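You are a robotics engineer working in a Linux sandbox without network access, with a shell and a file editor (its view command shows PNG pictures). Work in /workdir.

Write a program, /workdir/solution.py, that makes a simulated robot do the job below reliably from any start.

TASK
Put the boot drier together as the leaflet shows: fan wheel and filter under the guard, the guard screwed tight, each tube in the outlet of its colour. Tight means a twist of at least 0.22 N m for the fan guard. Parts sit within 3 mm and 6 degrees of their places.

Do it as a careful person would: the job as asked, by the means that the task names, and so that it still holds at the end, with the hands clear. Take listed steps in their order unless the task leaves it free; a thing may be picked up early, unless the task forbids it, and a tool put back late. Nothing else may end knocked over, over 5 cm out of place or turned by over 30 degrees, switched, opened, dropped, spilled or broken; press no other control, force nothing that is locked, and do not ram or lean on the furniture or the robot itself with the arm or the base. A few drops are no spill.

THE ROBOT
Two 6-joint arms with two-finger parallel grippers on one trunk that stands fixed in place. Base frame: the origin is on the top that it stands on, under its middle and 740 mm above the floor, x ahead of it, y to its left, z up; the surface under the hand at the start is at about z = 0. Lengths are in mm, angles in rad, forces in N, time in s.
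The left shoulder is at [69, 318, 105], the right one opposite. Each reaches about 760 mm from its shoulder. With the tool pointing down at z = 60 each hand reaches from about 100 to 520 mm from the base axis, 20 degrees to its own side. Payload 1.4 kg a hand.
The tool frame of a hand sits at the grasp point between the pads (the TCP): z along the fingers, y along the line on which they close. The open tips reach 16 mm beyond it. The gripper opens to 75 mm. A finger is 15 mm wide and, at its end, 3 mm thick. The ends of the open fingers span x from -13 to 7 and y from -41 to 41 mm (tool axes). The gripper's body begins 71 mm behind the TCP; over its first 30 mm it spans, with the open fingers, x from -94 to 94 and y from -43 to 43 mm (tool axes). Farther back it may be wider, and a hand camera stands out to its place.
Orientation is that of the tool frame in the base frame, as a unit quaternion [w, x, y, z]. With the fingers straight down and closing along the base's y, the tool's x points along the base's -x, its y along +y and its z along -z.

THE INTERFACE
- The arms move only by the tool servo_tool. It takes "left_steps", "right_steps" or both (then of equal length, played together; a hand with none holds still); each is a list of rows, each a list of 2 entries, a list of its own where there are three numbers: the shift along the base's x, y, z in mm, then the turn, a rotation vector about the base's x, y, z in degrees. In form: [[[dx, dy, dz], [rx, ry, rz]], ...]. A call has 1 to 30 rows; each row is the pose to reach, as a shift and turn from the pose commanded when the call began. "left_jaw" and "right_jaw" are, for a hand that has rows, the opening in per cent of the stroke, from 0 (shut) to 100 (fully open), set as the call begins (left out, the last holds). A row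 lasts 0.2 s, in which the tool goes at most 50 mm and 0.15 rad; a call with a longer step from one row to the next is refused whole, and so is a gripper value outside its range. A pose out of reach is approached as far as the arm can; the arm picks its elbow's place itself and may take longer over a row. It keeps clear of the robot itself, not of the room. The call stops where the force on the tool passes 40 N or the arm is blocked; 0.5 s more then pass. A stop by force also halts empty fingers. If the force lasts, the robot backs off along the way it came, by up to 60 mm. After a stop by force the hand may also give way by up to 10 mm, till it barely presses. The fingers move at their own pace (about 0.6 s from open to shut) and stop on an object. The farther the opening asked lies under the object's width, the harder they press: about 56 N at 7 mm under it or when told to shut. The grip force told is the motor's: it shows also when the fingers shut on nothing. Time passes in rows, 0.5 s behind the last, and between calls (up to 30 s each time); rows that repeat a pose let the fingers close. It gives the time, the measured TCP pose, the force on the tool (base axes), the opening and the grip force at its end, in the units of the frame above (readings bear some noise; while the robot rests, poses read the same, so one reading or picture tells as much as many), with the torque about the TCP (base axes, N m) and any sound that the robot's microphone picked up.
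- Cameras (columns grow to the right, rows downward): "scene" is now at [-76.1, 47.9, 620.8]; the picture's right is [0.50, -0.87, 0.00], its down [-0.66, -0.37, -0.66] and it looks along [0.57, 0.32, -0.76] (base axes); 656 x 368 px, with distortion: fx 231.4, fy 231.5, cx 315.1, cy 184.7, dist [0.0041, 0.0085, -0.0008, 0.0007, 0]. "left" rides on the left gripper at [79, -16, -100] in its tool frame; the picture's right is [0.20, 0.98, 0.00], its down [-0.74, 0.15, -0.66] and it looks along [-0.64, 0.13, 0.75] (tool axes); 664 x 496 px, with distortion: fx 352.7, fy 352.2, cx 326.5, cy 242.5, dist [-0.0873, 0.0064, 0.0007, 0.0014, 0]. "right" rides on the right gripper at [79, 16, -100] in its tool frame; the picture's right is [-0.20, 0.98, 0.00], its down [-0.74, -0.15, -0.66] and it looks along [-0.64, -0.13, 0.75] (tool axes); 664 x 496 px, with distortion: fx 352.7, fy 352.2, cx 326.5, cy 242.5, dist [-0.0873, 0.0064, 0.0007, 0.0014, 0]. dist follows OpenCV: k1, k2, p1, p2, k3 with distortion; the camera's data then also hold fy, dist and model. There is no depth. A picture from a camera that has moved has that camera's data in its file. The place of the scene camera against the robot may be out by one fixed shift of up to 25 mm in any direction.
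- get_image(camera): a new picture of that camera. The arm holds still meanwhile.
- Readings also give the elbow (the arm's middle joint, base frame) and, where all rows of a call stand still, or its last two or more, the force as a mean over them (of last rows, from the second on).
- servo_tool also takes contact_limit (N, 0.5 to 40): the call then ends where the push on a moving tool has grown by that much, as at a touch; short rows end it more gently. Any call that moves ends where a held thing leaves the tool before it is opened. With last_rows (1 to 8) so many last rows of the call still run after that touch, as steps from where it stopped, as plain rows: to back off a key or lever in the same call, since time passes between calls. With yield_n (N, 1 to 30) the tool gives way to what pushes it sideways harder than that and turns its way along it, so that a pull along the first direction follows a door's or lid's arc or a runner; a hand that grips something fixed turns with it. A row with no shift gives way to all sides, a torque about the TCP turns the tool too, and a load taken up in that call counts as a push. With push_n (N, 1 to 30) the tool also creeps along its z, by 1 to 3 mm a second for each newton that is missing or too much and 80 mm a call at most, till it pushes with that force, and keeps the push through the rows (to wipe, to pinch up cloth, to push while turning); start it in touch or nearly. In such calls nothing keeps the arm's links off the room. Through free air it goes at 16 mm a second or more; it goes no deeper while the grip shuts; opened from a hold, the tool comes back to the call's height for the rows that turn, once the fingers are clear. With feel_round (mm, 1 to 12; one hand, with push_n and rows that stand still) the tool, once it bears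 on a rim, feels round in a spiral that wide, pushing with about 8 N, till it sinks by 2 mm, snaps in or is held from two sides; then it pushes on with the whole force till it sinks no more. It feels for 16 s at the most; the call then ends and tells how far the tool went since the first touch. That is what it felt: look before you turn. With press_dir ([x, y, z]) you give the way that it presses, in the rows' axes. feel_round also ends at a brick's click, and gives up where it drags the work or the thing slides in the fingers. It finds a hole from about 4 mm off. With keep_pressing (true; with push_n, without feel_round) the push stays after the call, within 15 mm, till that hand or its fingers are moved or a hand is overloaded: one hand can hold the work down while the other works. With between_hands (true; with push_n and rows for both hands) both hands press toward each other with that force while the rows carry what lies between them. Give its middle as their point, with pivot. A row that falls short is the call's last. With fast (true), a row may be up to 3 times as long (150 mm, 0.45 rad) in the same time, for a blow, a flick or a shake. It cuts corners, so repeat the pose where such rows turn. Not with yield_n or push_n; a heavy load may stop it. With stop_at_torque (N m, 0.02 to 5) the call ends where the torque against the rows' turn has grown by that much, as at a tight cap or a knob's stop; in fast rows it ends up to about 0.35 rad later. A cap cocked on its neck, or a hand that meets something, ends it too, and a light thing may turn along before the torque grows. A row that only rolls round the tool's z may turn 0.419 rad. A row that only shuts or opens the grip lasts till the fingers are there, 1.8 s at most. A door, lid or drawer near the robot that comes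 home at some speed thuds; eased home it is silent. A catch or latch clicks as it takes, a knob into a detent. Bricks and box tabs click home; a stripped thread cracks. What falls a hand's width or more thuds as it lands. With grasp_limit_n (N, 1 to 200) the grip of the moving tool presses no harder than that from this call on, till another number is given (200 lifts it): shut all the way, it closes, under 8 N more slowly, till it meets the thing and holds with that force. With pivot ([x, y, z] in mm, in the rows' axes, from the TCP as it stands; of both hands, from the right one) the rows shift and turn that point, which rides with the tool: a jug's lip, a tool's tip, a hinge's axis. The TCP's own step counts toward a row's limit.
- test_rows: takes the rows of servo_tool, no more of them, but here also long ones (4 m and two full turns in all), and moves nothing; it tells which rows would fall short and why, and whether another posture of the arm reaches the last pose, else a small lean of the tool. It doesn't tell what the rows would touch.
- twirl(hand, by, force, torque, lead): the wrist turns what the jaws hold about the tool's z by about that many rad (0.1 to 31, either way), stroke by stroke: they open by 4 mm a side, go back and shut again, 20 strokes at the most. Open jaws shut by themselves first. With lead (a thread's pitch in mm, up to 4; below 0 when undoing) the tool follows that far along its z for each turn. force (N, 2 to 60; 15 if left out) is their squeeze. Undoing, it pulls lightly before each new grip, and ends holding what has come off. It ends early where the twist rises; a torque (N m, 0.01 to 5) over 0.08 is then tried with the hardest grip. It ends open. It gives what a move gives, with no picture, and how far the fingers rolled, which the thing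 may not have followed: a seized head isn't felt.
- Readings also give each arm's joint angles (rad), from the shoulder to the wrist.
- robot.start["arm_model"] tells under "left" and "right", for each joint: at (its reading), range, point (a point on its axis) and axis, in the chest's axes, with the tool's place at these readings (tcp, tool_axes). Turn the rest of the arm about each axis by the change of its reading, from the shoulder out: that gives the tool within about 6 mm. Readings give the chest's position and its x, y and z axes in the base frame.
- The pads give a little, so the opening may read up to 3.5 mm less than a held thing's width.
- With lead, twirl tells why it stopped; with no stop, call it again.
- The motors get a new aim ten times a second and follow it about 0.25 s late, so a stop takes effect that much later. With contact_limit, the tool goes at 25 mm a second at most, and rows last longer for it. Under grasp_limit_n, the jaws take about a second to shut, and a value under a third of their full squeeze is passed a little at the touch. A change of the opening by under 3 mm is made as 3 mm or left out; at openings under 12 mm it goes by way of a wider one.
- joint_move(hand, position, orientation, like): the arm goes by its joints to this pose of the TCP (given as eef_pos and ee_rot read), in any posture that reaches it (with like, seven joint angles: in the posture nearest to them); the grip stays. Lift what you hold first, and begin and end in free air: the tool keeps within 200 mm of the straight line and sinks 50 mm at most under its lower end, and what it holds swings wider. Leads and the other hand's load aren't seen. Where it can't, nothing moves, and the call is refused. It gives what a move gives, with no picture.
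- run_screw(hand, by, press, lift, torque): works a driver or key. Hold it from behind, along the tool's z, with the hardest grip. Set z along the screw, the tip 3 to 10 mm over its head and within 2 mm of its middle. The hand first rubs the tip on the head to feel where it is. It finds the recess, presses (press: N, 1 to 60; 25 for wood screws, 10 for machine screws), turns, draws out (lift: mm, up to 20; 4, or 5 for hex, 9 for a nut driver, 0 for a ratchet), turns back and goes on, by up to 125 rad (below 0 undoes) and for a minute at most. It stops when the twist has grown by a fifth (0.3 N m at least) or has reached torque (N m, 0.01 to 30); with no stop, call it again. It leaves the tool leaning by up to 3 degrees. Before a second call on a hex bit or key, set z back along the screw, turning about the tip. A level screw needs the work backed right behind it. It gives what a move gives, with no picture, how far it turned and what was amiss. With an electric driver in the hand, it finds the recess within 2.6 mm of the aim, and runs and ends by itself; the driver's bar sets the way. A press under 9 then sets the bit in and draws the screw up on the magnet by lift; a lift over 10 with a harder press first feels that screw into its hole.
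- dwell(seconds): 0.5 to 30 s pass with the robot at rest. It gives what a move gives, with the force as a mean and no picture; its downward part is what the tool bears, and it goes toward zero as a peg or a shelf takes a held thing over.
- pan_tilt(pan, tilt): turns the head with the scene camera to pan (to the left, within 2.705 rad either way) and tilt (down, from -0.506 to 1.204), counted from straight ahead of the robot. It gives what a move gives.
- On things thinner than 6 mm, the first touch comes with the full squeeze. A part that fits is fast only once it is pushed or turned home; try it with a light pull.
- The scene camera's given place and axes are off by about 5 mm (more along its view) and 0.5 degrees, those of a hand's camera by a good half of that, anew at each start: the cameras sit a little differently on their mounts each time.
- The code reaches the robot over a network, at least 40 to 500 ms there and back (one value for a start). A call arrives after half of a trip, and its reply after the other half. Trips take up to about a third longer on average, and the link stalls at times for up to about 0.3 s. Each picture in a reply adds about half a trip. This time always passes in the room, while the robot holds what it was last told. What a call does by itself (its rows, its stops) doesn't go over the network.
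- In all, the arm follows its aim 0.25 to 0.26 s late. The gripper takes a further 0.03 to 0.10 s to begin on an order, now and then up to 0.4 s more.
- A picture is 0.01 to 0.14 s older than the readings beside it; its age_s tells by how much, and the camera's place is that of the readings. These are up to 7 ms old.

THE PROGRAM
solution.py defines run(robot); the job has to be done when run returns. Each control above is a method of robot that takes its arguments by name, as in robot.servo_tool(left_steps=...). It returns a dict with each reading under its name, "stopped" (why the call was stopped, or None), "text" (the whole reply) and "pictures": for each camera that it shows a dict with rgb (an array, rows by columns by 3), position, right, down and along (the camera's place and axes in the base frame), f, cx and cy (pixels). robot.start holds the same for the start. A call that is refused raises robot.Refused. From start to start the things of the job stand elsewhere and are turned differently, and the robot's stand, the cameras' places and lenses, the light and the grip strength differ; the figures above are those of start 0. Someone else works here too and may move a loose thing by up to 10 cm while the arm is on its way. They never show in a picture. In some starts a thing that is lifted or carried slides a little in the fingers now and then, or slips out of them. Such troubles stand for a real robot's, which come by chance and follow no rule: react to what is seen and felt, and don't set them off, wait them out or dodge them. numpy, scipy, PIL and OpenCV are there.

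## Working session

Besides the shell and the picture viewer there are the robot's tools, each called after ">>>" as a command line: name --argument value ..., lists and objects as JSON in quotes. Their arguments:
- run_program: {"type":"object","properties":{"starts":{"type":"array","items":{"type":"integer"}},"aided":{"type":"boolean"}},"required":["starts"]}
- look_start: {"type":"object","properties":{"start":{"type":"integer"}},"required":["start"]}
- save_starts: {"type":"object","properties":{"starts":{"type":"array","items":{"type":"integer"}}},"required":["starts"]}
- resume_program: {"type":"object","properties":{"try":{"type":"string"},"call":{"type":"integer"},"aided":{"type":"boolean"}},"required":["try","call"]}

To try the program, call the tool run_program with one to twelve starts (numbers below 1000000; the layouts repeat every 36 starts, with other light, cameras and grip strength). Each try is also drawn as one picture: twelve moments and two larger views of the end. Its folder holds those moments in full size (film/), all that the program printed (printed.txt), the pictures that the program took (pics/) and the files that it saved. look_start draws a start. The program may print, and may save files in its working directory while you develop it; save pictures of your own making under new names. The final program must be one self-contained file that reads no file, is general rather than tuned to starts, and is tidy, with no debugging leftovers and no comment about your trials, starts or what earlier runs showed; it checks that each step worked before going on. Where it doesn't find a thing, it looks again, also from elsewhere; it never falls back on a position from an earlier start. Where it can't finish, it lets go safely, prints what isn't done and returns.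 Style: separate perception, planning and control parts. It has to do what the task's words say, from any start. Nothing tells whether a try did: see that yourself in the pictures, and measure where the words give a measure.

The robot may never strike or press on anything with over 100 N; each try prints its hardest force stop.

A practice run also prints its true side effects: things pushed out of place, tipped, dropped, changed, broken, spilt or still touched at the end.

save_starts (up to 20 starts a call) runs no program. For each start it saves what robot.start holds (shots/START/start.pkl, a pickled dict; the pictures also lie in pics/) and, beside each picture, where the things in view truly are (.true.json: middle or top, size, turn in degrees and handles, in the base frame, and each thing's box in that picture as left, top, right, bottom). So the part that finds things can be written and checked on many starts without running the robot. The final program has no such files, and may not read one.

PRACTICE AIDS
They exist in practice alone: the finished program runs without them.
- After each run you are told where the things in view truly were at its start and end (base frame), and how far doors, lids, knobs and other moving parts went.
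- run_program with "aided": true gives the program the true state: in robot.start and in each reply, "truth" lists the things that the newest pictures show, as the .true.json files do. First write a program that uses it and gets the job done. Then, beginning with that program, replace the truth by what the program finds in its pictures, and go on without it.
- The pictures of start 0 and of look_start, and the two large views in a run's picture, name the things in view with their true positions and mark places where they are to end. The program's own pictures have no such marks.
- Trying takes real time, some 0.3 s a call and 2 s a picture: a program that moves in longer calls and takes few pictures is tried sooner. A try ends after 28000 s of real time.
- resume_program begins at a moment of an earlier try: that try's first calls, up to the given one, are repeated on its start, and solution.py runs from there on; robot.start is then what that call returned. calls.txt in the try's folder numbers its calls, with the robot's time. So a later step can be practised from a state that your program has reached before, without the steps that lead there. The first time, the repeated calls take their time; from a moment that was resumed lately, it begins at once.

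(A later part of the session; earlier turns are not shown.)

>>> run_program --starts '[101,103,105,107,97,112,110,119]' --aided true

```text
start 101: the program ran to its end; ended at 889 s after 543 calls; force stops 0; side effects: none; picture: runs/026_start101/film.png
truly, at the start (base frame, mm): fan wheel middle [420.0, 376.0, 10.0], turned -116.0 degrees; air filter middle [354.0, 334.0, 6.0], turned -142.0 degrees; charcoal pot middle [435.0, 485.0, 15.0], turned -156.0 degrees; charcoal pot middle [233.0, 210.0, 15.0], turned -163.0 degrees; glove tube middle [678.0, 416.0, 45.0], turned -133.0 degrees; glove nozzle middle [151.0, 155.0, 42.0], turned -170.0 degrees; boot tube middle [736.0, 361.0, 60.0], turned -133.0 degrees; boot nozzle middle [165.0, 76.0, 37.0], turned -170.0 degrees; boot tube middle [688.0, 310.0, 60.0], turned -133.0 degrees; boot nozzle middle [96.0, 64.0, 37.0], turned -170.0 degrees; glove tube middle [630.0, 365.0, 45.0], turned -133.0 degrees; glove nozzle middle [82.0, 143.0, 42.0], turned -170.0 degrees; fan guard middle [289.0, 260.0, 10.0], turned -144.0 degrees; blower base middle [431.0, 233.0, 35.0], turned -135.0 degrees; leaflet middle [529.0, -24.0, 133.0], turned -126.0 degrees; tube board middle [683.0, 363.0, 11.0], turned -133.0 degrees
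truly, at the end (base frame, mm): air filter middle [432.0, 233.0, 72.0], turned -162.0 degrees; charcoal pot middle [484.0, 333.0, 60.0], turned -178.0 degrees; charcoal pot middle [332.0, 180.0, 60.0], turned -176.0 degrees; glove tube middle [516.0, 326.0, 59.0], turned -27.0 degrees; glove nozzle middle [151.0, 155.0, 42.0], turned -170.0 degrees; boot tube middle [736.0, 361.0, 60.0], turned -133.0 degrees; boot nozzle middle [165.0, 76.0, 37.0], turned -170.0 degrees; boot tube middle [688.0, 310.0, 60.0], turned -133.0 degrees; boot nozzle middle [96.0, 64.0, 37.0], turned -170.0 degrees; glove tube middle [426.0, 477.0, 14.0], turned -44.0 degrees; glove nozzle middle [82.0, 143.0, 42.0], turned -170.0 degrees; fan guard middle [431.0, 233.0, 71.0], turned 91.0 degrees; leaflet middle [529.0, -24.0, 133.0], turned -126.0 degrees; blower base middle [431.0, 233.0, 35.0], turned -135.0 degrees; nozzle holder middle [124.0, 109.0, 11.0], turned -170.0 degrees
Stopped because there is no room to put the glove tube down. Not done: glove tube, glove tube, boot tube, boot tube, glove nozzle, glove nozzle, boot nozzle, boot nozzle.
calls 544 mishaps {'fan wheel is not where it was': 1, 'air filter is not where it was': 1, 'held thing has left the tool': 5, 'fan guard is not where it was': 1, 'charcoal pot is not where it was': 2, 'arm finds no free way': 2, 'glove tube does not sit in its place': 1, 'glove tube is not where it was': 1, 'e is no room to put the glove tube down': 1}

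start 103: the program ran to its end; ended at 728 s after 391 calls; force stops 0; side effects: none; picture: runs/026_start103/film.png
truly, at the start (base frame, mm): fan wheel middle [433.0, 402.0, 10.0], turned -168.0 degrees; air filter middle [335.0, 305.0, 6.0], turned -135.0 degrees; charcoal pot middle [388.0, 452.0, 15.0], turned -134.0 degrees; charcoal pot middle [193.0, 142.0, 15.0], turned -130.0 degrees; glove tube middle [588.0, 517.0, 45.0], turned -109.0 degrees; glove nozzle middle [260.0, 27.0, 42.0], turned -105.0 degrees; boot tube middle [664.0, 491.0, 60.0], turned -109.0 degrees; boot nozzle middle [337.0, 6.0, 37.0], turned -105.0 degrees; boot tube middle [641.0, 425.0, 60.0], turned -109.0 degrees; boot nozzle middle [319.0, -61.0, 37.0], turned -105.0 degrees; glove tube middle [566.0, 450.0, 45.0], turned -109.0 degrees; glove nozzle middle [242.0, -41.0, 42.0], turned -105.0 degrees; fan guard middle [266.0, 258.0, 10.0], turned -105.0 degrees; nozzle holder middle [289.0, -17.0, 11.0], turned -105.0 degrees
truly, at the end (base frame, mm): air filter middle [453.0, 232.0, 72.0], turned -137.0 degrees; charcoal pot middle [517.0, 325.0, 60.0], turned 173.0 degrees; charcoal pot middle [387.0, 452.0, 15.0], turned -55.0 degrees; glove tube middle [588.0, 517.0, 45.0], turned -109.0 degrees; glove nozzle middle [260.0, 27.0, 42.0], turned -105.0 degrees; boot tube middle [664.0, 491.0, 60.0], turned -109.0 degrees; boot nozzle middle [337.0, 6.0, 37.0], turned -105.0 degrees; boot tube middle [641.0, 425.0, 60.0], turned -109.0 degrees; boot nozzle middle [319.0, -61.0, 37.0], turned -105.0 degrees; glove tube middle [566.0, 450.0, 45.0], turned -109.0 degrees; glove nozzle middle [242.0, -41.0, 42.0], turned -105.0 degrees; fan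 guard middle [453.0, 232.0, 71.0], turned -110.0 degrees; nozzle holder middle [289.0, -17.0, 11.0], turned -105.0 degrees; blower base middle [453.0, 232.0, 35.0], turned -142.0 degrees; leaflet middle [672.0, 132.0, 133.0], turned -116.0 degrees
Stopped because the blower base is not where it was. Not done: charcoal pot, charcoal pot, glove tube, glove tube, boot tube, boot tube, glove nozzle, glove nozzle, boot nozzle, boot nozzle.
calls 392 mishaps {'fan wheel is not where it was': 1, 'air filter is not where it was': 1, 'held thing has left the tool': 2, 'fan guard is not where it was': 1, 'charcoal pot is not where it was': 2, 'ped in row 8 (left hand): the arm was blocked;': 1, 've was refused: row 1 steps farther than a row': 2, 'blower base is not where it was': 1}

start 105: the program ran to its end; ended at 226 s after 144 calls; force stops 0; side effects: none; picture: runs/026_start105/film.png
truly, at the start (base frame, mm): fan wheel middle [332.0, 403.0, 10.0], turned -142.0 degrees; air filter middle [344.0, 313.0, 6.0], turned -123.0 degrees; charcoal pot middle [370.0, 443.0, 15.0], turned -159.0 degrees; charcoal pot middle [192.0, 195.0, 15.0], turned -115.0 degrees; glove tube middle [522.0, 615.0, 45.0], turned -118.0 degrees; glove nozzle middle [230.0, 74.0, 42.0], turned -156.0 degrees; boot tube middle [592.0, 578.0, 60.0], turned -118.0 degrees; boot nozzle middle [263.0, 1.0, 37.0], turned -156.0 degrees; boot tube middle [560.0, 516.0, 60.0], turned -118.0 degrees; boot nozzle middle [199.0, -28.0, 37.0], turned -156.0 degrees; glove tube middle [489.0, 553.0, 45.0], turned -118.0 degrees; glove nozzle middle [166.0, 45.0, 42.0], turned -156.0 degrees; fan guard middle [270.0, 273.0, 10.0], turned -135.0 degrees; leaflet middle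 [540.0, -27.0, 133.0], turned -140.0 degrees; tube board middle [541.0, 565.0, 11.0], turned -118.0 degrees; nozzle holder middle [214.0, 23.0, 11.0], turned -156.0 degrees
truly, at the end (base frame, mm): fan wheel middle [431.0, 233.0, 55.0], turned -125.0 degrees; air filter middle [344.0, 313.0, 6.0], turned -123.0 degrees; charcoal pot middle [370.0, 443.0, 15.0], turned -159.0 degrees; charcoal pot middle [192.0, 195.0, 15.0], turned -115.0 degrees; glove tube middle [522.0, 615.0, 45.0], turned -118.0 degrees; glove nozzle middle [230.0, 74.0, 42.0], turned -156.0 degrees; boot tube middle [592.0, 578.0, 60.0], turned -118.0 degrees; boot nozzle middle [263.0, 1.0, 37.0], turned -156.0 degrees; boot tube middle [560.0, 516.0, 60.0], turned -118.0 degrees; boot nozzle middle [199.0, -28.0, 37.0], turned -156.0 degrees; glove tube middle [489.0, 553.0, 45.0], turned -118.0 degrees; glove nozzle middle [166.0, 45.0, 42.0], turned -156.0 degrees; fan guard middle [270.0, 273.0, 10.0], turned -135.0 degrees; leaflet middle [540.0, -27.0, 133.0], turned -140.0 degrees; blower base middle [431.0, 233.0, 35.0], turned -135.0 degrees; nozzle holder middle [214.0, 23.0, 11.0], turned -156.0 degrees
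Stopped because the air filter is not where it was. Not done: air filter, fan guard, charcoal pot, charcoal pot, glove tube, glove tube, boot tube, boot tube, glove nozzle, glove nozzle, boot nozzle, boot nozzle, tightening the guard.
calls 145 mishaps {'fan wheel is not where it was': 1, 'held thing has left the tool': 1, 'air filter is not where it was': 7}

start 107: the program ran to its end; ended at 1513 s after 904 calls; force stops 0; side effects: none; picture: runs/026_start107/film.png
truly, at the start (base frame, mm): fan wheel middle [462.0, 420.0, 10.0], turned -136.0 degrees; air filter middle [318.0, 360.0, 6.0], turned -112.0 degrees; charcoal pot middle [592.0, 406.0, 15.0], turned -157.0 degrees; charcoal pot middle [243.0, 328.0, 15.0], turned -167.0 degrees; glove tube middle [613.0, 580.0, 45.0], turned -138.0 degrees; glove nozzle middle [219.0, 79.0, 42.0], turned -170.0 degrees; boot tube middle [667.0, 521.0, 60.0], turned -138.0 degrees; boot nozzle middle [233.0, 0.0, 37.0], turned -170.0 degrees; boot tube middle [615.0, 474.0, 60.0], turned -138.0 degrees; boot nozzle middle [164.0, -12.0, 37.0], turned -170.0 degrees; glove tube middle [561.0, 533.0, 45.0], turned -138.0 degrees; glove nozzle middle [150.0, 67.0, 42.0], turned -170.0 degrees; fan guard middle [274.0, 246.0, 10.0], turned -120.0 degrees; nozzle holder middle [192.0, 33.0, 11.0], turned -170.0 degrees; tube board middle [614.0, 527.0, 11.0], turned -138.0 degrees
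truly, at the end (base frame, mm): air filter middle [432.0, 234.0, 72.0], turned -158.0 degrees; charcoal pot middle [332.0, 180.0, 60.0], turned 142.0 degrees; charcoal pot middle [485.0, 333.0, 60.0], turned 167.0 degrees; glove tube middle [548.0, 314.0, 80.0], turned -168.0 degrees; glove nozzle middle [364.0, -49.0, 14.0], turned 154.0 degrees; boot tube middle [396.0, 161.0, 95.0], turned 176.0 degrees; boot nozzle middle [233.0, 0.0, 37.0], turned -170.0 degrees; boot tube middle [505.0, 269.0, 95.0], turned -155.0 degrees; boot nozzle middle [164.0, -12.0, 37.0], turned -170.0 degrees; glove tube middle [351.0, 116.0, 80.0], turned -152.0 degrees; glove nozzle middle [736.0, 374.0, 14.0], turned 113.0 degrees; fan guard middle [432.0, 233.0, 71.0], turned -113.0 degrees; blower base middle [432.0, 233.0, 35.0], turned -135.0 degrees; nozzle holder middle [192.0, 34.0, 11.0], turned -170.0 degrees; leaflet middle [664.0, 140.0, 133.0], turned -137.0 degrees
Stopped because the hand cannot get at the glove nozzle. Not done: glove nozzle, glove nozzle, boot nozzle, boot nozzle.
calls 905 mishaps {'fan wheel is not where it was': 1, 'held thing has left the tool': 5, 'air filter is not where it was': 1, 'fan guard is not where it was': 1, 'charcoal pot is not where it was': 2, 'glove tube is not where it was': 1, 'glove nozzle is nowhere to be seen': 3, 'hand cannot get at the glove nozzle': 2}

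start 97: the program ran to its end; ended at 420 s after 233 calls; force stops 0; side effects: none; picture: runs/026_start97/film.png
truly, at the start (base frame, mm): fan wheel middle [222.0, -203.0, 10.0], turned -66.0 degrees; air filter middle [321.0, -293.0, 6.0], turned -34.0 degrees; charcoal pot middle [267.0, -38.0, 15.0], turned -38.0 degrees; charcoal pot middle [483.0, -425.0, 15.0], turned -66.0 degrees; glove tube middle [156.0, 70.0, 45.0], turned -35.0 degrees; glove nozzle middle [648.0, -388.0, 42.0], turned -47.0 degrees; boot tube middle [201.0, 136.0, 60.0], turned -35.0 degrees; boot nozzle middle [706.0, -334.0, 37.0], turned -47.0 degrees; boot tube middle [259.0, 96.0, 60.0], turned -35.0 degrees; boot nozzle middle [754.0, -386.0, 37.0], turned -47.0 degrees; glove tube middle [213.0, 30.0, 45.0], turned -35.0 degrees; glove nozzle middle [695.0, -440.0, 42.0], turned -47.0 degrees; fan guard middle [365.0, -362.0, 10.0], turned -47.0 degrees; blower base middle [403.0, -205.0, 35.0], turned -45.0 degrees; tube board middle [207.0, 83.0, 11.0], turned -35.0 degrees; leaflet middle [600.0, 69.0, 133.0], turned -42.0 degrees
truly, at the end (base frame, mm): air filter middle [403.0, -205.0, 72.0], turned -26.0 degrees; charcoal pot middle [267.0, -38.0, 15.0], turned -38.0 degrees; charcoal pot middle [483.0, -425.0, 15.0], turned -66.0 degrees; glove tube middle [156.0, 70.0, 45.0], turned -35.0 degrees; glove nozzle middle [648.0, -388.0, 42.0], turned -47.0 degrees; boot tube middle [201.0, 136.0, 60.0], turned -35.0 degrees; boot nozzle middle [706.0, -334.0, 37.0], turned -47.0 degrees; boot tube middle [259.0, 96.0, 60.0], turned -35.0 degrees; boot nozzle middle [754.0, -386.0, 37.0], turned -47.0 degrees; glove tube middle [213.0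, 30.0, 45.0], turned -35.0 degrees; glove nozzle middle [695.0, -440.0, 42.0], turned -47.0 degrees; fan guard middle [363.0, -360.0, 10.0], turned 107.0 degrees; tube board middle [207.0, 83.0, 11.0], turned -35.0 degrees; leaflet middle [600.0, 69.0, 133.0], turned -42.0 degrees; blower base middle [403.0, -205.0, 35.0], turned -45.0 degrees
Stopped because the fan guard stays on the rim. Not done: fan guard, charcoal pot, charcoal pot, glove tube, glove tube, boot tube, boot tube, glove nozzle, glove nozzle, boot nozzle, boot nozzle, tightening the guard.
calls 234 mishaps {'fan wheel is not where it was': 1, 'air filter is not where it was': 1, 'fan guard is not where it was': 1, 'fan guard stays on the rim': 6}

start 112: the program ran to its end; ended at 497 s after 347 calls; force stops 0; side effects: none; picture: runs/026_start112/film.png
truly, at the start (base frame, mm): fan wheel middle [234.0, -161.0, 10.0], turned -55.0 degrees; air filter middle [284.0, -245.0, 6.0], turned -67.0 degrees; charcoal pot middle [156.0, -149.0, 15.0], turned -27.0 degrees; charcoal pot middle [310.0, -362.0, 15.0], turned -11.0 degrees; glove tube middle [162.0, 68.0, 45.0], turned -42.0 degrees; glove nozzle middle [633.0, -332.0, 42.0], turned -61.0 degrees; boot tube middle [215.0, 128.0, 60.0], turned -42.0 degrees; boot nozzle middle [704.0, -294.0, 37.0], turned -61.0 degrees; boot tube middle [267.0, 81.0, 60.0], turned -42.0 degrees; boot nozzle middle [737.0, -355.0, 37.0], turned -61.0 degrees; glove tube middle [214.0, 22.0, 45.0], turned -42.0 degrees; glove nozzle middle [667.0, -393.0, 42.0], turned -61.0 degrees; fan guard middle [357.0, -294.0, 10.0], turned -50.0 degrees; blower base middle [403.0, -134.0, 35.0], turned -45.0 degrees; tube board middle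 [215.0, 75.0, 11.0], turned -42.0 degrees; nozzle holder middle [685.0, -344.0, 11.0], turned -61.0 degrees
truly, at the end (base frame, mm): air filter middle [403.0, -134.0, 72.0], turned -54.0 degrees; charcoal pot middle [401.0, -185.0, 57.0], turned -112.0 degrees; charcoal pot middle [303.0, -81.0, 60.0], turned 52.0 degrees; glove tube middle [162.0, 68.0, 45.0], turned -42.0 degrees; glove nozzle middle [633.0, -332.0, 42.0], turned -61.0 degrees; boot tube middle [215.0, 128.0, 60.0], turned -42.0 degrees; boot nozzle middle [704.0, -294.0, 37.0], turned -61.0 degrees; boot tube middle [267.0, 81.0, 60.0], turned -42.0 degrees; boot nozzle middle [737.0, -355.0, 37.0], turned -61.0 degrees; glove tube middle [214.0, 22.0, 45.0], turned -42.0 degrees; glove nozzle middle [667.0, -393.0, 42.0], turned -61.0 degrees; fan guard middle [403.0, -134.0, 71.0], turned -135.0 degrees; tube board middle [215.0, 75.0, 11.0], turned -42.0 degrees; blower base middle [403.0, -134.0, 35.0], turned -45.0 degrees; leaflet middle [557.0, 82.0, 133.0], turned -55.0 degrees
Stopped because the hand cannot get at the charcoal pot. Not done: charcoal pot, glove tube, glove tube, boot tube, boot tube, glove nozzle, glove nozzle, boot nozzle, boot nozzle.
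calls 348 mishaps {'fan wheel is not where it was': 1, 'air filter is not where it was': 1, 'fan guard is not where it was': 1, 'charcoal pot is not where it was': 2, 'held thing has left the tool': 1, 'hand cannot get at the charcoal pot': 5}

start 110: the program ran to its end; ended at 1085 s after 670 calls; force stops 0; side effects: none; picture: runs/026_start110/film.png
truly, at the start (base frame, mm): fan wheel middle [426.0, 390.0, 10.0], turned -126.0 degrees; air filter middle [338.0, 345.0, 6.0], turned -143.0 degrees; charcoal pot middle [405.0, 482.0, 15.0], turned -112.0 degrees; charcoal pot middle [212.0, 330.0, 15.0], turned -149.0 degrees; glove tube middle [598.0, 551.0, 45.0], turned -109.0 degrees; glove nozzle middle [155.0, 149.0, 42.0], turned -130.0 degrees; boot tube middle [674.0, 525.0, 60.0], turned -109.0 degrees; boot nozzle middle [217.0, 97.0, 37.0], turned -130.0 degrees; boot tube middle [650.0, 459.0, 60.0], turned -109.0 degrees; boot nozzle middle [172.0, 44.0, 37.0], turned -130.0 degrees; glove tube middle [575.0, 485.0, 45.0], turned -109.0 degrees; glove nozzle middle [110.0, 95.0, 42.0], turned -130.0 degrees; fan guard middle [279.0, 243.0, 10.0], turned -138.0 degrees
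truly, at the end (base frame, mm): air filter middle [432.0, 233.0, 72.0], turned -163.0 degrees; charcoal pot middle [331.0, 181.0, 60.0], turned 43.0 degrees; charcoal pot middle [484.0, 333.0, 60.0], turned 176.0 degrees; glove tube middle [548.0, 314.0, 80.0], turned -135.0 degrees; glove nozzle middle [351.0, 116.0, 135.0], turned -125.0 degrees; boot tube middle [395.0, 160.0, 95.0], turned -155.0 degrees; boot nozzle middle [396.0, 161.0, 160.0], turned -142.0 degrees; boot tube middle [503.0, 269.0, 95.0], turned -126.0 degrees; boot nozzle middle [504.0, 269.0, 160.0], turned -45.0 degrees; glove tube middle [351.0, 116.0, 80.0], turned 126.0 degrees; glove nozzle middle [548.0, 314.0, 135.0], turned -104.0 degrees; fan guard middle [431.0, 233.0, 71.0], turned -120.0 degrees; blower base middle [431.0, 233.0, 35.0], turned -135.0 degrees; nozzle holder middle [164.0, 97.0, 11.0], turned -130.0 degrees
calls 671 mishaps {'fan wheel is not where it was': 1, 'air filter is not where it was': 1, 'fan guard is not where it was': 1, 'held thing has left the tool': 5, 'charcoal pot is not where it was': 2}

start 119: the program ran to its end; ended at 701 s after 413 calls; force stops 0; side effects: none; picture: runs/026_start119/film.png
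truly, at the start (base frame, mm): fan wheel middle [421.0, 422.0, 10.0], turned -131.0 degrees; air filter middle [327.0, 341.0, 6.0], turned -156.0 degrees; charcoal pot middle [578.0, 418.0, 15.0], turned -130.0 degrees; charcoal pot middle [210.0, 151.0, 15.0], turned -157.0 degrees; glove tube middle [720.0, 473.0, 45.0], turned -135.0 degrees; glove nozzle middle [231.0, 59.0, 42.0], turned -121.0 degrees; boot tube middle [776.0, 416.0, 60.0], turned -135.0 degrees; boot nozzle middle [299.0, 18.0, 37.0], turned -121.0 degrees; boot tube middle [726.0, 367.0, 60.0], turned -135.0 degrees; boot nozzle middle [263.0, -42.0, 37.0], turned -121.0 degrees; glove tube middle [670.0, 424.0, 45.0], turned -135.0 degrees; glove nozzle middle [194.0, -1.0, 42.0], turned -121.0 degrees; fan guard middle [263.0, 247.0, 10.0], turned -149.0 degrees; nozzle holder middle [247.0, 8.0, 11.0], turned -121.0 degrees; leaflet middle [656.0, 42.0, 133.0], turned -124.0 degrees
truly, at the end (base frame, mm): air filter middle [432.0, 233.0, 72.0], turned -175.0 degrees; charcoal pot middle [332.0, 180.0, 60.0], turned -167.0 degrees; charcoal pot middle [485.0, 333.0, 60.0], turned -106.0 degrees; glove tube middle [591.0, 364.0, 14.0], turned -102.0 degrees; glove nozzle middle [231.0, 59.0, 42.0], turned -121.0 degrees; boot tube middle [776.0, 416.0, 60.0], turned -135.0 degrees; boot nozzle middle [299.0, 18.0, 37.0], turned -121.0 degrees; boot tube middle [726.0, 367.0, 60.0], turned -135.0 degrees; boot nozzle middle [263.0, -42.0, 37.0], turned -121.0 degrees; glove tube middle [593.0, 408.0, 14.0], turned -78.0 degrees; glove nozzle middle [194.0, -1.0, 42.0], turned -121.0 degrees; fan guard middle [432.0, 233.0, 71.0], turned -161.0 degrees; blower base middle [432.0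, 233.0, 35.0], turned -135.0 degrees; nozzle holder middle [247.0, 8.0, 11.0], turned -121.0 degrees; leaflet middle [656.0, 42.0, 133.0], turned -124.0 degrees
Stopped because the hand cannot get at the glove tube. Not done: glove tube, glove tube, boot tube, boot tube, glove nozzle, glove nozzle, boot nozzle, boot nozzle.
calls 414 mishaps {'fan wheel is not where it was': 1, 'held thing has left the tool': 3, 'air filter is not where it was': 1, 'fan guard is not where it was': 1, 'charcoal pot is not where it was': 2, 'hand cannot get at the glove tube': 5}
```

```bash
cd /workdir && grep -n -A32 "SHIFT air" runs/026_start105/notes.txt | grep -v servo | cut -c1-170; grep "found\|truth" runs/026_start105/notes.txt | tail -6; echo; grep -A45 "SHIFT fan guard" runs/026_start97/notes.txt | grep -v servo | cut -c1-170; grep -h -A40 "SHIFT" runs/026_*/notes.txt | grep "  found"
```

```text
136:  SHIFT air filter [34.9 60.9  0. ]
137-== air filter cost 1.40 tilt 5.00 h 20.96
139-87 pic left
140-    cam [-0.9 -0.5 -0.8] [ 0.  -0.2 -0.1] blba:1.8 aifi:0.0 chpo:1.8
141-!! MISHAP the air filter is not where it was
145-92 pic left
146-    cam [0.2 0.2 0.4] [0.  0.1 0.2] blba:1.7 botu:1.7 aifi:0.0 chpo:1.7
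148-95 pic left
149-    guess [380.  374.9   0. ] [0. 0. 1.] 0.02 0.00 [380.  374.9   0. ] 0.00
150-    guess [380.  374.9   0. ] [0. 0. 1.] 0.03 0.00 [380.  374.9   0. ] 0.00
151-    guess [348. 315.  12.] [ 0. -0. -1.] 0.53 1.00 [348. 315.  12.] 0.00
152-    guess [348. 315.  12.] [ 0. -0. -1.] 0.70 0.93 [347.2 314.   18.1] 0.00
153-    guess [349.6 322.2  26. ] [-0.9 -0.5  0. ] 0.20 0.46 [349.6 322.2  26. ] 0.00
154-    guess [349.6 322.2  26. ] [-0.9 -0.5  0. ] 0.18 0.47 [349.6 322.2  26. ] 0.00
156-98 pic left
157-    cam [-0.4  1.3 -0.9] [-0.  -0.2 -0.2] blba:1.7 gltu:1.0 chpo:1.6 fagu:2.1 aifi:1.4
158-  found [347.  314.4  17.9] [-0.2 -0.  -1. ]
159-  truth ([344.0, 313.0, 6.0], 0) est [346.  314.2  12. ] 169.55
160-  regrasp to [343.  364.2  26. ] [-0.5 -0.9  0. ]
161-== air filter cost 3.21 tilt 130.00 h 2.28
163-101 pic left
164-    cam [ 0.2 -0.4 -0.4] [ 0.1 -0.1 -0.2] blba:2.0 gltu:1.6 chpo:1.8 fagu:1.7 aifi:0.5
165-!! MISHAP the air filter is not where it was
  truth ([344.0, 313.0, 6.0], 0) est [346.  314.2  12. ] 169.55
  truth ([344.0, 313.0, 6.0], 0) est [345.6 314.4  11.9] 168.78
  truth ([344.0, 313.0, 6.0], 0) est [345.6 314.1  11.8] 168.58
  truth ([344.0, 313.0, 6.0], 0) est [345.7 314.2  11.7] 168.46
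  truth ([344.0, 313.0, 6.0], 0) est [345.8 314.3  11.6] 168.40
  truth ([344.0, 313.0, 6.0], 0) est [345.8 314.3  11.6] 168.38

  SHIFT fan guard [-66.5  22.5   0. ]
== fan guard cost 1.22 tilt 10.00 h 18.39
114 pic right
    cam [-0.4  1.7 -1.1] [-0.3 -0.1 -0.1] blba:2.2 chpo:1.8 fagu:0.2 aifi:1.7
!! MISHAP the fan guard is not where it was
119 pic right
    cam [-0.5 -0.2 -0.2] [ 0.1 -0.2 -0.2] blba:2.3 chpo:1.8 fagu:0.1 aifi:1.3
122 pic right
    guess [ 299.3 -340.6    0.2] [0. 0. 1.] 0.05 0.09 [ 299.3 -340.6    0.2] 0.00
    guess [ 299.3 -340.6    0.2] [0. 0. 1.] 0.31 0.55 [ 299.3 -340.6    0.2] 0.00
    guess [ 326.8 -348.4   29.9] [1. 0. 0.] 0.41 0.79 [ 329.7 -348.1   29.8] 0.00
    guess [ 326.8 -348.4   29.9] [1. 0. 0.] 0.36 0.76 [ 326.8 -348.4   29.9] 0.00
    guess [ 356.4 -364.2   29.9] [-0.4  0.9  0. ] 0.24 0.72 [ 356.4 -364.2   29.9] 0.00
    guess [ 356.4 -364.2   29.9] [-0.4  0.9  0. ] 0.44 0.85 [ 353.6 -362.3   16.4] 0.00
    guess [ 344.5 -375.1   29.9] [0.2 1.  0. ] 0.25 0.68 [ 344.5 -375.1   29.9] 0.00
    guess [ 344.5 -375.1   29.9] [0.2 1.  0. ] 0.23 0.86 [ 344.5 -375.1   29.9] 0.00
    guess [ 353.1 -347.4   18.5] [ 0.  0. -1.] 0.51 0.87 [ 356.1 -355.2   18.6] 0.00
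    guess [ 353.1 -347.4   18.5] [ 0.  0. -1.] 0.60 0.92 [ 358.1 -358.2   24.6] 0.00
    guess [ 335.  -359.4    0. ] [-0.  0.  1.] 0.49 0.72 [ 344.6 -356.3   -0. ] 0.00
    guess [ 335.  -359.4    0. ] [-0.  0.  1.] 0.47 0.85 [ 346.7 -356.4   12. ] 0.00
    guess [ 351.8 -345.4    0. ] [-0.  0.  1.] 0.43 0.80 [ 349.  -351.5    0.1] 0.00
    guess [ 351.8 -345.4    0. ] [-0.  0.  1.] 0.56 0.88 [ 360.1 -358.5    4.6] 0.00
125 pic right
128 pic right
    guess [ 299.3 -340.6    0.2] [0. 0. 1.] 0.09 0.01 [ 299.3 -340.6    0.2] 0.00
    guess [ 299.3 -340.6    0.2] [0. 0. 1.] 0.25 0.44 [ 299.3 -340.6    0.2] 0.00
    guess [ 369.1 -365.4    0. ] [-0. -0.  1.] 0.68 0.86 [ 366.2 -363.7   -0. ] 0.00
    guess [ 369.1 -365.4    0. ] [-0. -0.  1.] 0.66 0.86 [ 365.7 -363.2    0.7] 0.00
    guess [ 369.1 -365.4    0. ] [-0. -0.  1.] 0.68 0.86 [ 366.2 -363.7   -0. ] 0.00
    guess [ 369.1 -365.4    0. ] [-0. -0.  1.] 0.66 0.86 [ 365.7 -363.2    0.7] 0.00
    guess [ 357.5 -362.4   29.9] [-0.6  0.8  0. ] 0.33 0.83 [ 357.5 -362.4   29.9] 0.00
    guess [ 357.5 -362.4   29.9] [-0.6  0.8  0. ] 0.38 0.86 [ 357.5 -362.4   29.9] 0.00
    guess [ 340.6 -350.4   29.9] [ 0.8 -0.6  0. ] 0.44 0.79 [ 338.4 -349.7   29.9] 0.00
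    guess [ 340.6 -350.4   29.9] [ 0.8 -0.6  0. ] 0.42 0.73 [ 338.5 -349.5   29.5] 0.00
    guess [ 368.1 -364.4   18.5] [ 0.  0. -1.] 0.89 0.96 [ 365.6 -363.4   18.2] 0.00
    guess [ 368.1 -364.4   18.5] [ 0.  0. -1.] 0.93 0.93 [ 366.1 -363.8   16. ] 0.00
    guess [ 356.1 -364.4    0. ] [-0. -0.  1.] 0.56 0.87 [ 365.8 -363.5    0.1] 0.00
    guess [ 356.1 -364.4    0. ] [-0. -0.  1.] 0.71 0.85 [ 366.2 -363.6    0. ] 0.00
  found [480.  428.2  -0.4] [0. 0. 1.]
  found [352.8 334.6   0.5] [-0. -0.  1.]
  found [288.2 261.5  -0. ] [-0.  0.  1.]
  found [435.6 485.7   0.2] [-0. -0.  1.]
  found [358.6 402.3  -0.4] [-0. -0.  1.]
  found [335.6 306.7   0.3] [-0.  0.  1.]
  found [266.4 258.5  -0. ] [-0. -0.  1.]
  found [194.1 142.2   0.8] [ 0. -0.  1.]
  found [334.5 404.   -0.4] [-0. -0.  1.]
  found [347.  314.4  17.9] [-0.2 -0.  -1. ]
  found [466.3 420.7  -0.4] [0. 0. 1.]
  found [320.1 362.8   0.7] [ 0. -0.  1.]
  found [275.1 248.7   0.1] [-0.  0.  1.]
  found [245.3 330.5   0.1] [-0. -0.  1.]
  found [381.2 436.3  -0.5] [-0.  0.  1.]
  found [336.1 346.6   0.7] [-0. -0.  1.]
  found [402.6 484.3   0.3] [0. 0. 1.]
  found [ 233.1 -162.3   -0.1] [0. 0. 1.]
  found [ 282.5 -246.8    0.1] [ 0. -0.  1.]
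  found [ 309.6 -362.4    0.3] [-0.  0.  1.]
  found [422.2 422.6  -0.1] [-0.  0.  1.]
  found [326.  341.4   0.5] [-0. -0.  1.]
  found [262.8 246.7  -0.2] [-0. -0.  1.]
  found [579.5 416.1   0.4] [0. 0. 1.]
  found [ 220.6 -204.     0.1] [ 0. -0.  1.]
  found [ 320.3 -294.3    0. ] [-0. -0.  1.]
```

```bash
cd /workdir && for s in 103 101 112 119; do echo "## $s"; awk '/^[0-9]+ /{n=$1} /DROP|!!|  found|truth|regrasp|^==|misplaced/{print n, $0}' runs/026_start$s/notes.txt | cut -c1-170 | tail -n 16 | uniq -f1 ; done
```

```text
## 103
273   found [194.1 142.2   0.8] [ 0. -0.  1.]
273   truth ([193.0, 142.0, 15.0], 0) est [194.1 142.2  15.8] 0.11
273 == charcoal pot cost 0.84 tilt 20.00 h 30.58
276 !! MISHAP the charcoal pot is not where it was
287   found [387.6 453.8   0.3] [-0. -0.  1.]
287   truth ([388.0, 452.0, 15.0], 0) ([193.0, 142.0, 15.0], 0) est [387.5 453.7  15.3] 0.41
287 == charcoal pot cost 0.84 tilt 15.00 h 30.76
301   DROP charcoal pot [481.  337.2  65.9]
303 !! MISHAP the held thing has left the tool
311   found [494.7 334.6  81.2] [-0.4  0.1 -0.9]
311   truth ([490.0, 334.0, 66.0], 58) ([193.0, 142.0, 15.0], 0) est [489.  335.6  67.3] 157.49
311 == charcoal pot cost 2.08 tilt 15.00 h 30.76
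333 !! MISHAP stopped in row 8 (left hand): the arm was blocked; the commanded pose is now the measured one
353 !! MISHAP a move was refused: row 1 steps farther than a row can; nothing moved
384 !! MISHAP the blower base is not where it was
## 101
417   DROP glove tube [675.8 413.7  47.7]
419 !! MISHAP the held thing has left the tool
427   found [674.5 413.4  10. ] [0. 0. 1.]
427   truth ([677.0, 415.0, 45.0], 0) ([563.0, 317.0, 91.0], 29) est [675.3 413.6  45. ] 1.30
427 == glove tube cost 1.83 tilt 55.00 h 69.31
463   misplaced [-0.  0.  0.] 0.00 T[17.4 -1.2 10.4] 38
463 !! MISHAP the glove tube does not sit in its place
505   found [540.4 320.2  42.4] [-0.  -0.1  1. ]
505   truth ([523.0, 312.0, 82.0], 39) ([566.0, 313.0, 90.0], 38) est [538.8 317.2  77.2] 5.51
505 == glove tube cost 1.16 tilt 35.00 h 68.55
508 !! MISHAP the glove tube is not where it was
519   found [588.  316.3  45.1] [ 0.  -0.1  1. ]
519   truth ([523.0, 312.0, 82.0], 39) ([566.0, 313.0, 90.0], 38) est [588.9 313.5  80. ] 4.96
519 == glove tube cost 2.78 tilt 50.00 h 70.07
533 !! MISHAP the arm finds no free way
535 !! MISHAP there is no room to put the glove tube down
## 112
302   found [ 154.8 -150.5    0.3] [-0. -0.  1.]
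302   truth ([156.0, -149.0, 15.0], 0) ([303.0, -81.0, 60.0], 0) est [ 154.6 -150.5   15.3] 0.62
302 == charcoal pot cost 0.98 tilt 10.00 h 30.89
314   DROP charcoal pot [ 375.8 -169.5  103. ]
316 !! MISHAP the held thing has left the tool
324   found [ 386.5 -181.1   57. ] [ 0.9 -0.4  0. ]
324   truth ([401.0, -185.0, 57.0], 90) ([303.0, -81.0, 60.0], 0) est [ 400.5 -186.4   57.1] 89.56
324 !! MISHAP the hand cannot get at the charcoal pot
329   truth ([401.0, -185.0, 57.0], 90) ([303.0, -81.0, 60.0], 0) est [ 400.3 -186.    57.1] 89.58
329 !! MISHAP the hand cannot get at the charcoal pot
334   truth ([401.0, -185.0, 57.0], 90) ([303.0, -81.0, 60.0], 0) est [ 400.2 -186.    57. ] 89.58
334 !! MISHAP the hand cannot get at the charcoal pot
339   truth ([401.0, -185.0, 57.0], 90) ([303.0, -81.0, 60.0], 0) est [ 400.3 -185.9   57. ] 89.65
339 !! MISHAP the hand cannot get at the charcoal pot
344   truth ([401.0, -185.0, 57.0], 90) ([303.0, -81.0, 60.0], 0) est [ 400.3 -185.9   57. ] 89.62
344 !! MISHAP the hand cannot get at the charcoal pot
## 119
351 == glove tube cost 0.94 tilt 60.00 h 52.00
370   DROP glove tube [594.1 344.2  79.7]
372 !! MISHAP the held thing has left the tool
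381   found [625.  354.9  15.1] [-1.   0.2  0. ]
381   truth ([591.0, 364.0, 14.0], 90) ([593.0, 408.0, 14.0], 90) est [590.8 361.9  16.5] 87.69
381 !! MISHAP the hand cannot get at the glove tube
386   truth ([591.0, 364.0, 14.0], 90) ([593.0, 408.0, 14.0], 90) est [590.5 361.8  16.8] 87.48
395   found [560.  400.   15.4] [ 1.   0.2 -0. ]
395   truth ([591.0, 364.0, 14.0], 90) ([593.0, 408.0, 14.0], 90) est [594.3 406.6  15. ] 90.71
395 !! MISHAP the hand cannot get at the glove tube
400   truth ([591.0, 364.0, 14.0], 90) ([593.0, 408.0, 14.0], 90) est [590.9 361.6  16.3] 87.84
400 !! MISHAP the hand cannot get at the glove tube
405   truth ([591.0, 364.0, 14.0], 90) ([593.0, 408.0, 14.0], 90) est [590.8 361.6  16.3] 87.77
405 !! MISHAP the hand cannot get at the glove tube
410   truth ([591.0, 364.0, 14.0], 90) ([593.0, 408.0, 14.0], 90) est [590.7 361.6  16.4] 87.75
410 !! MISHAP the hand cannot get at the glove tube
```

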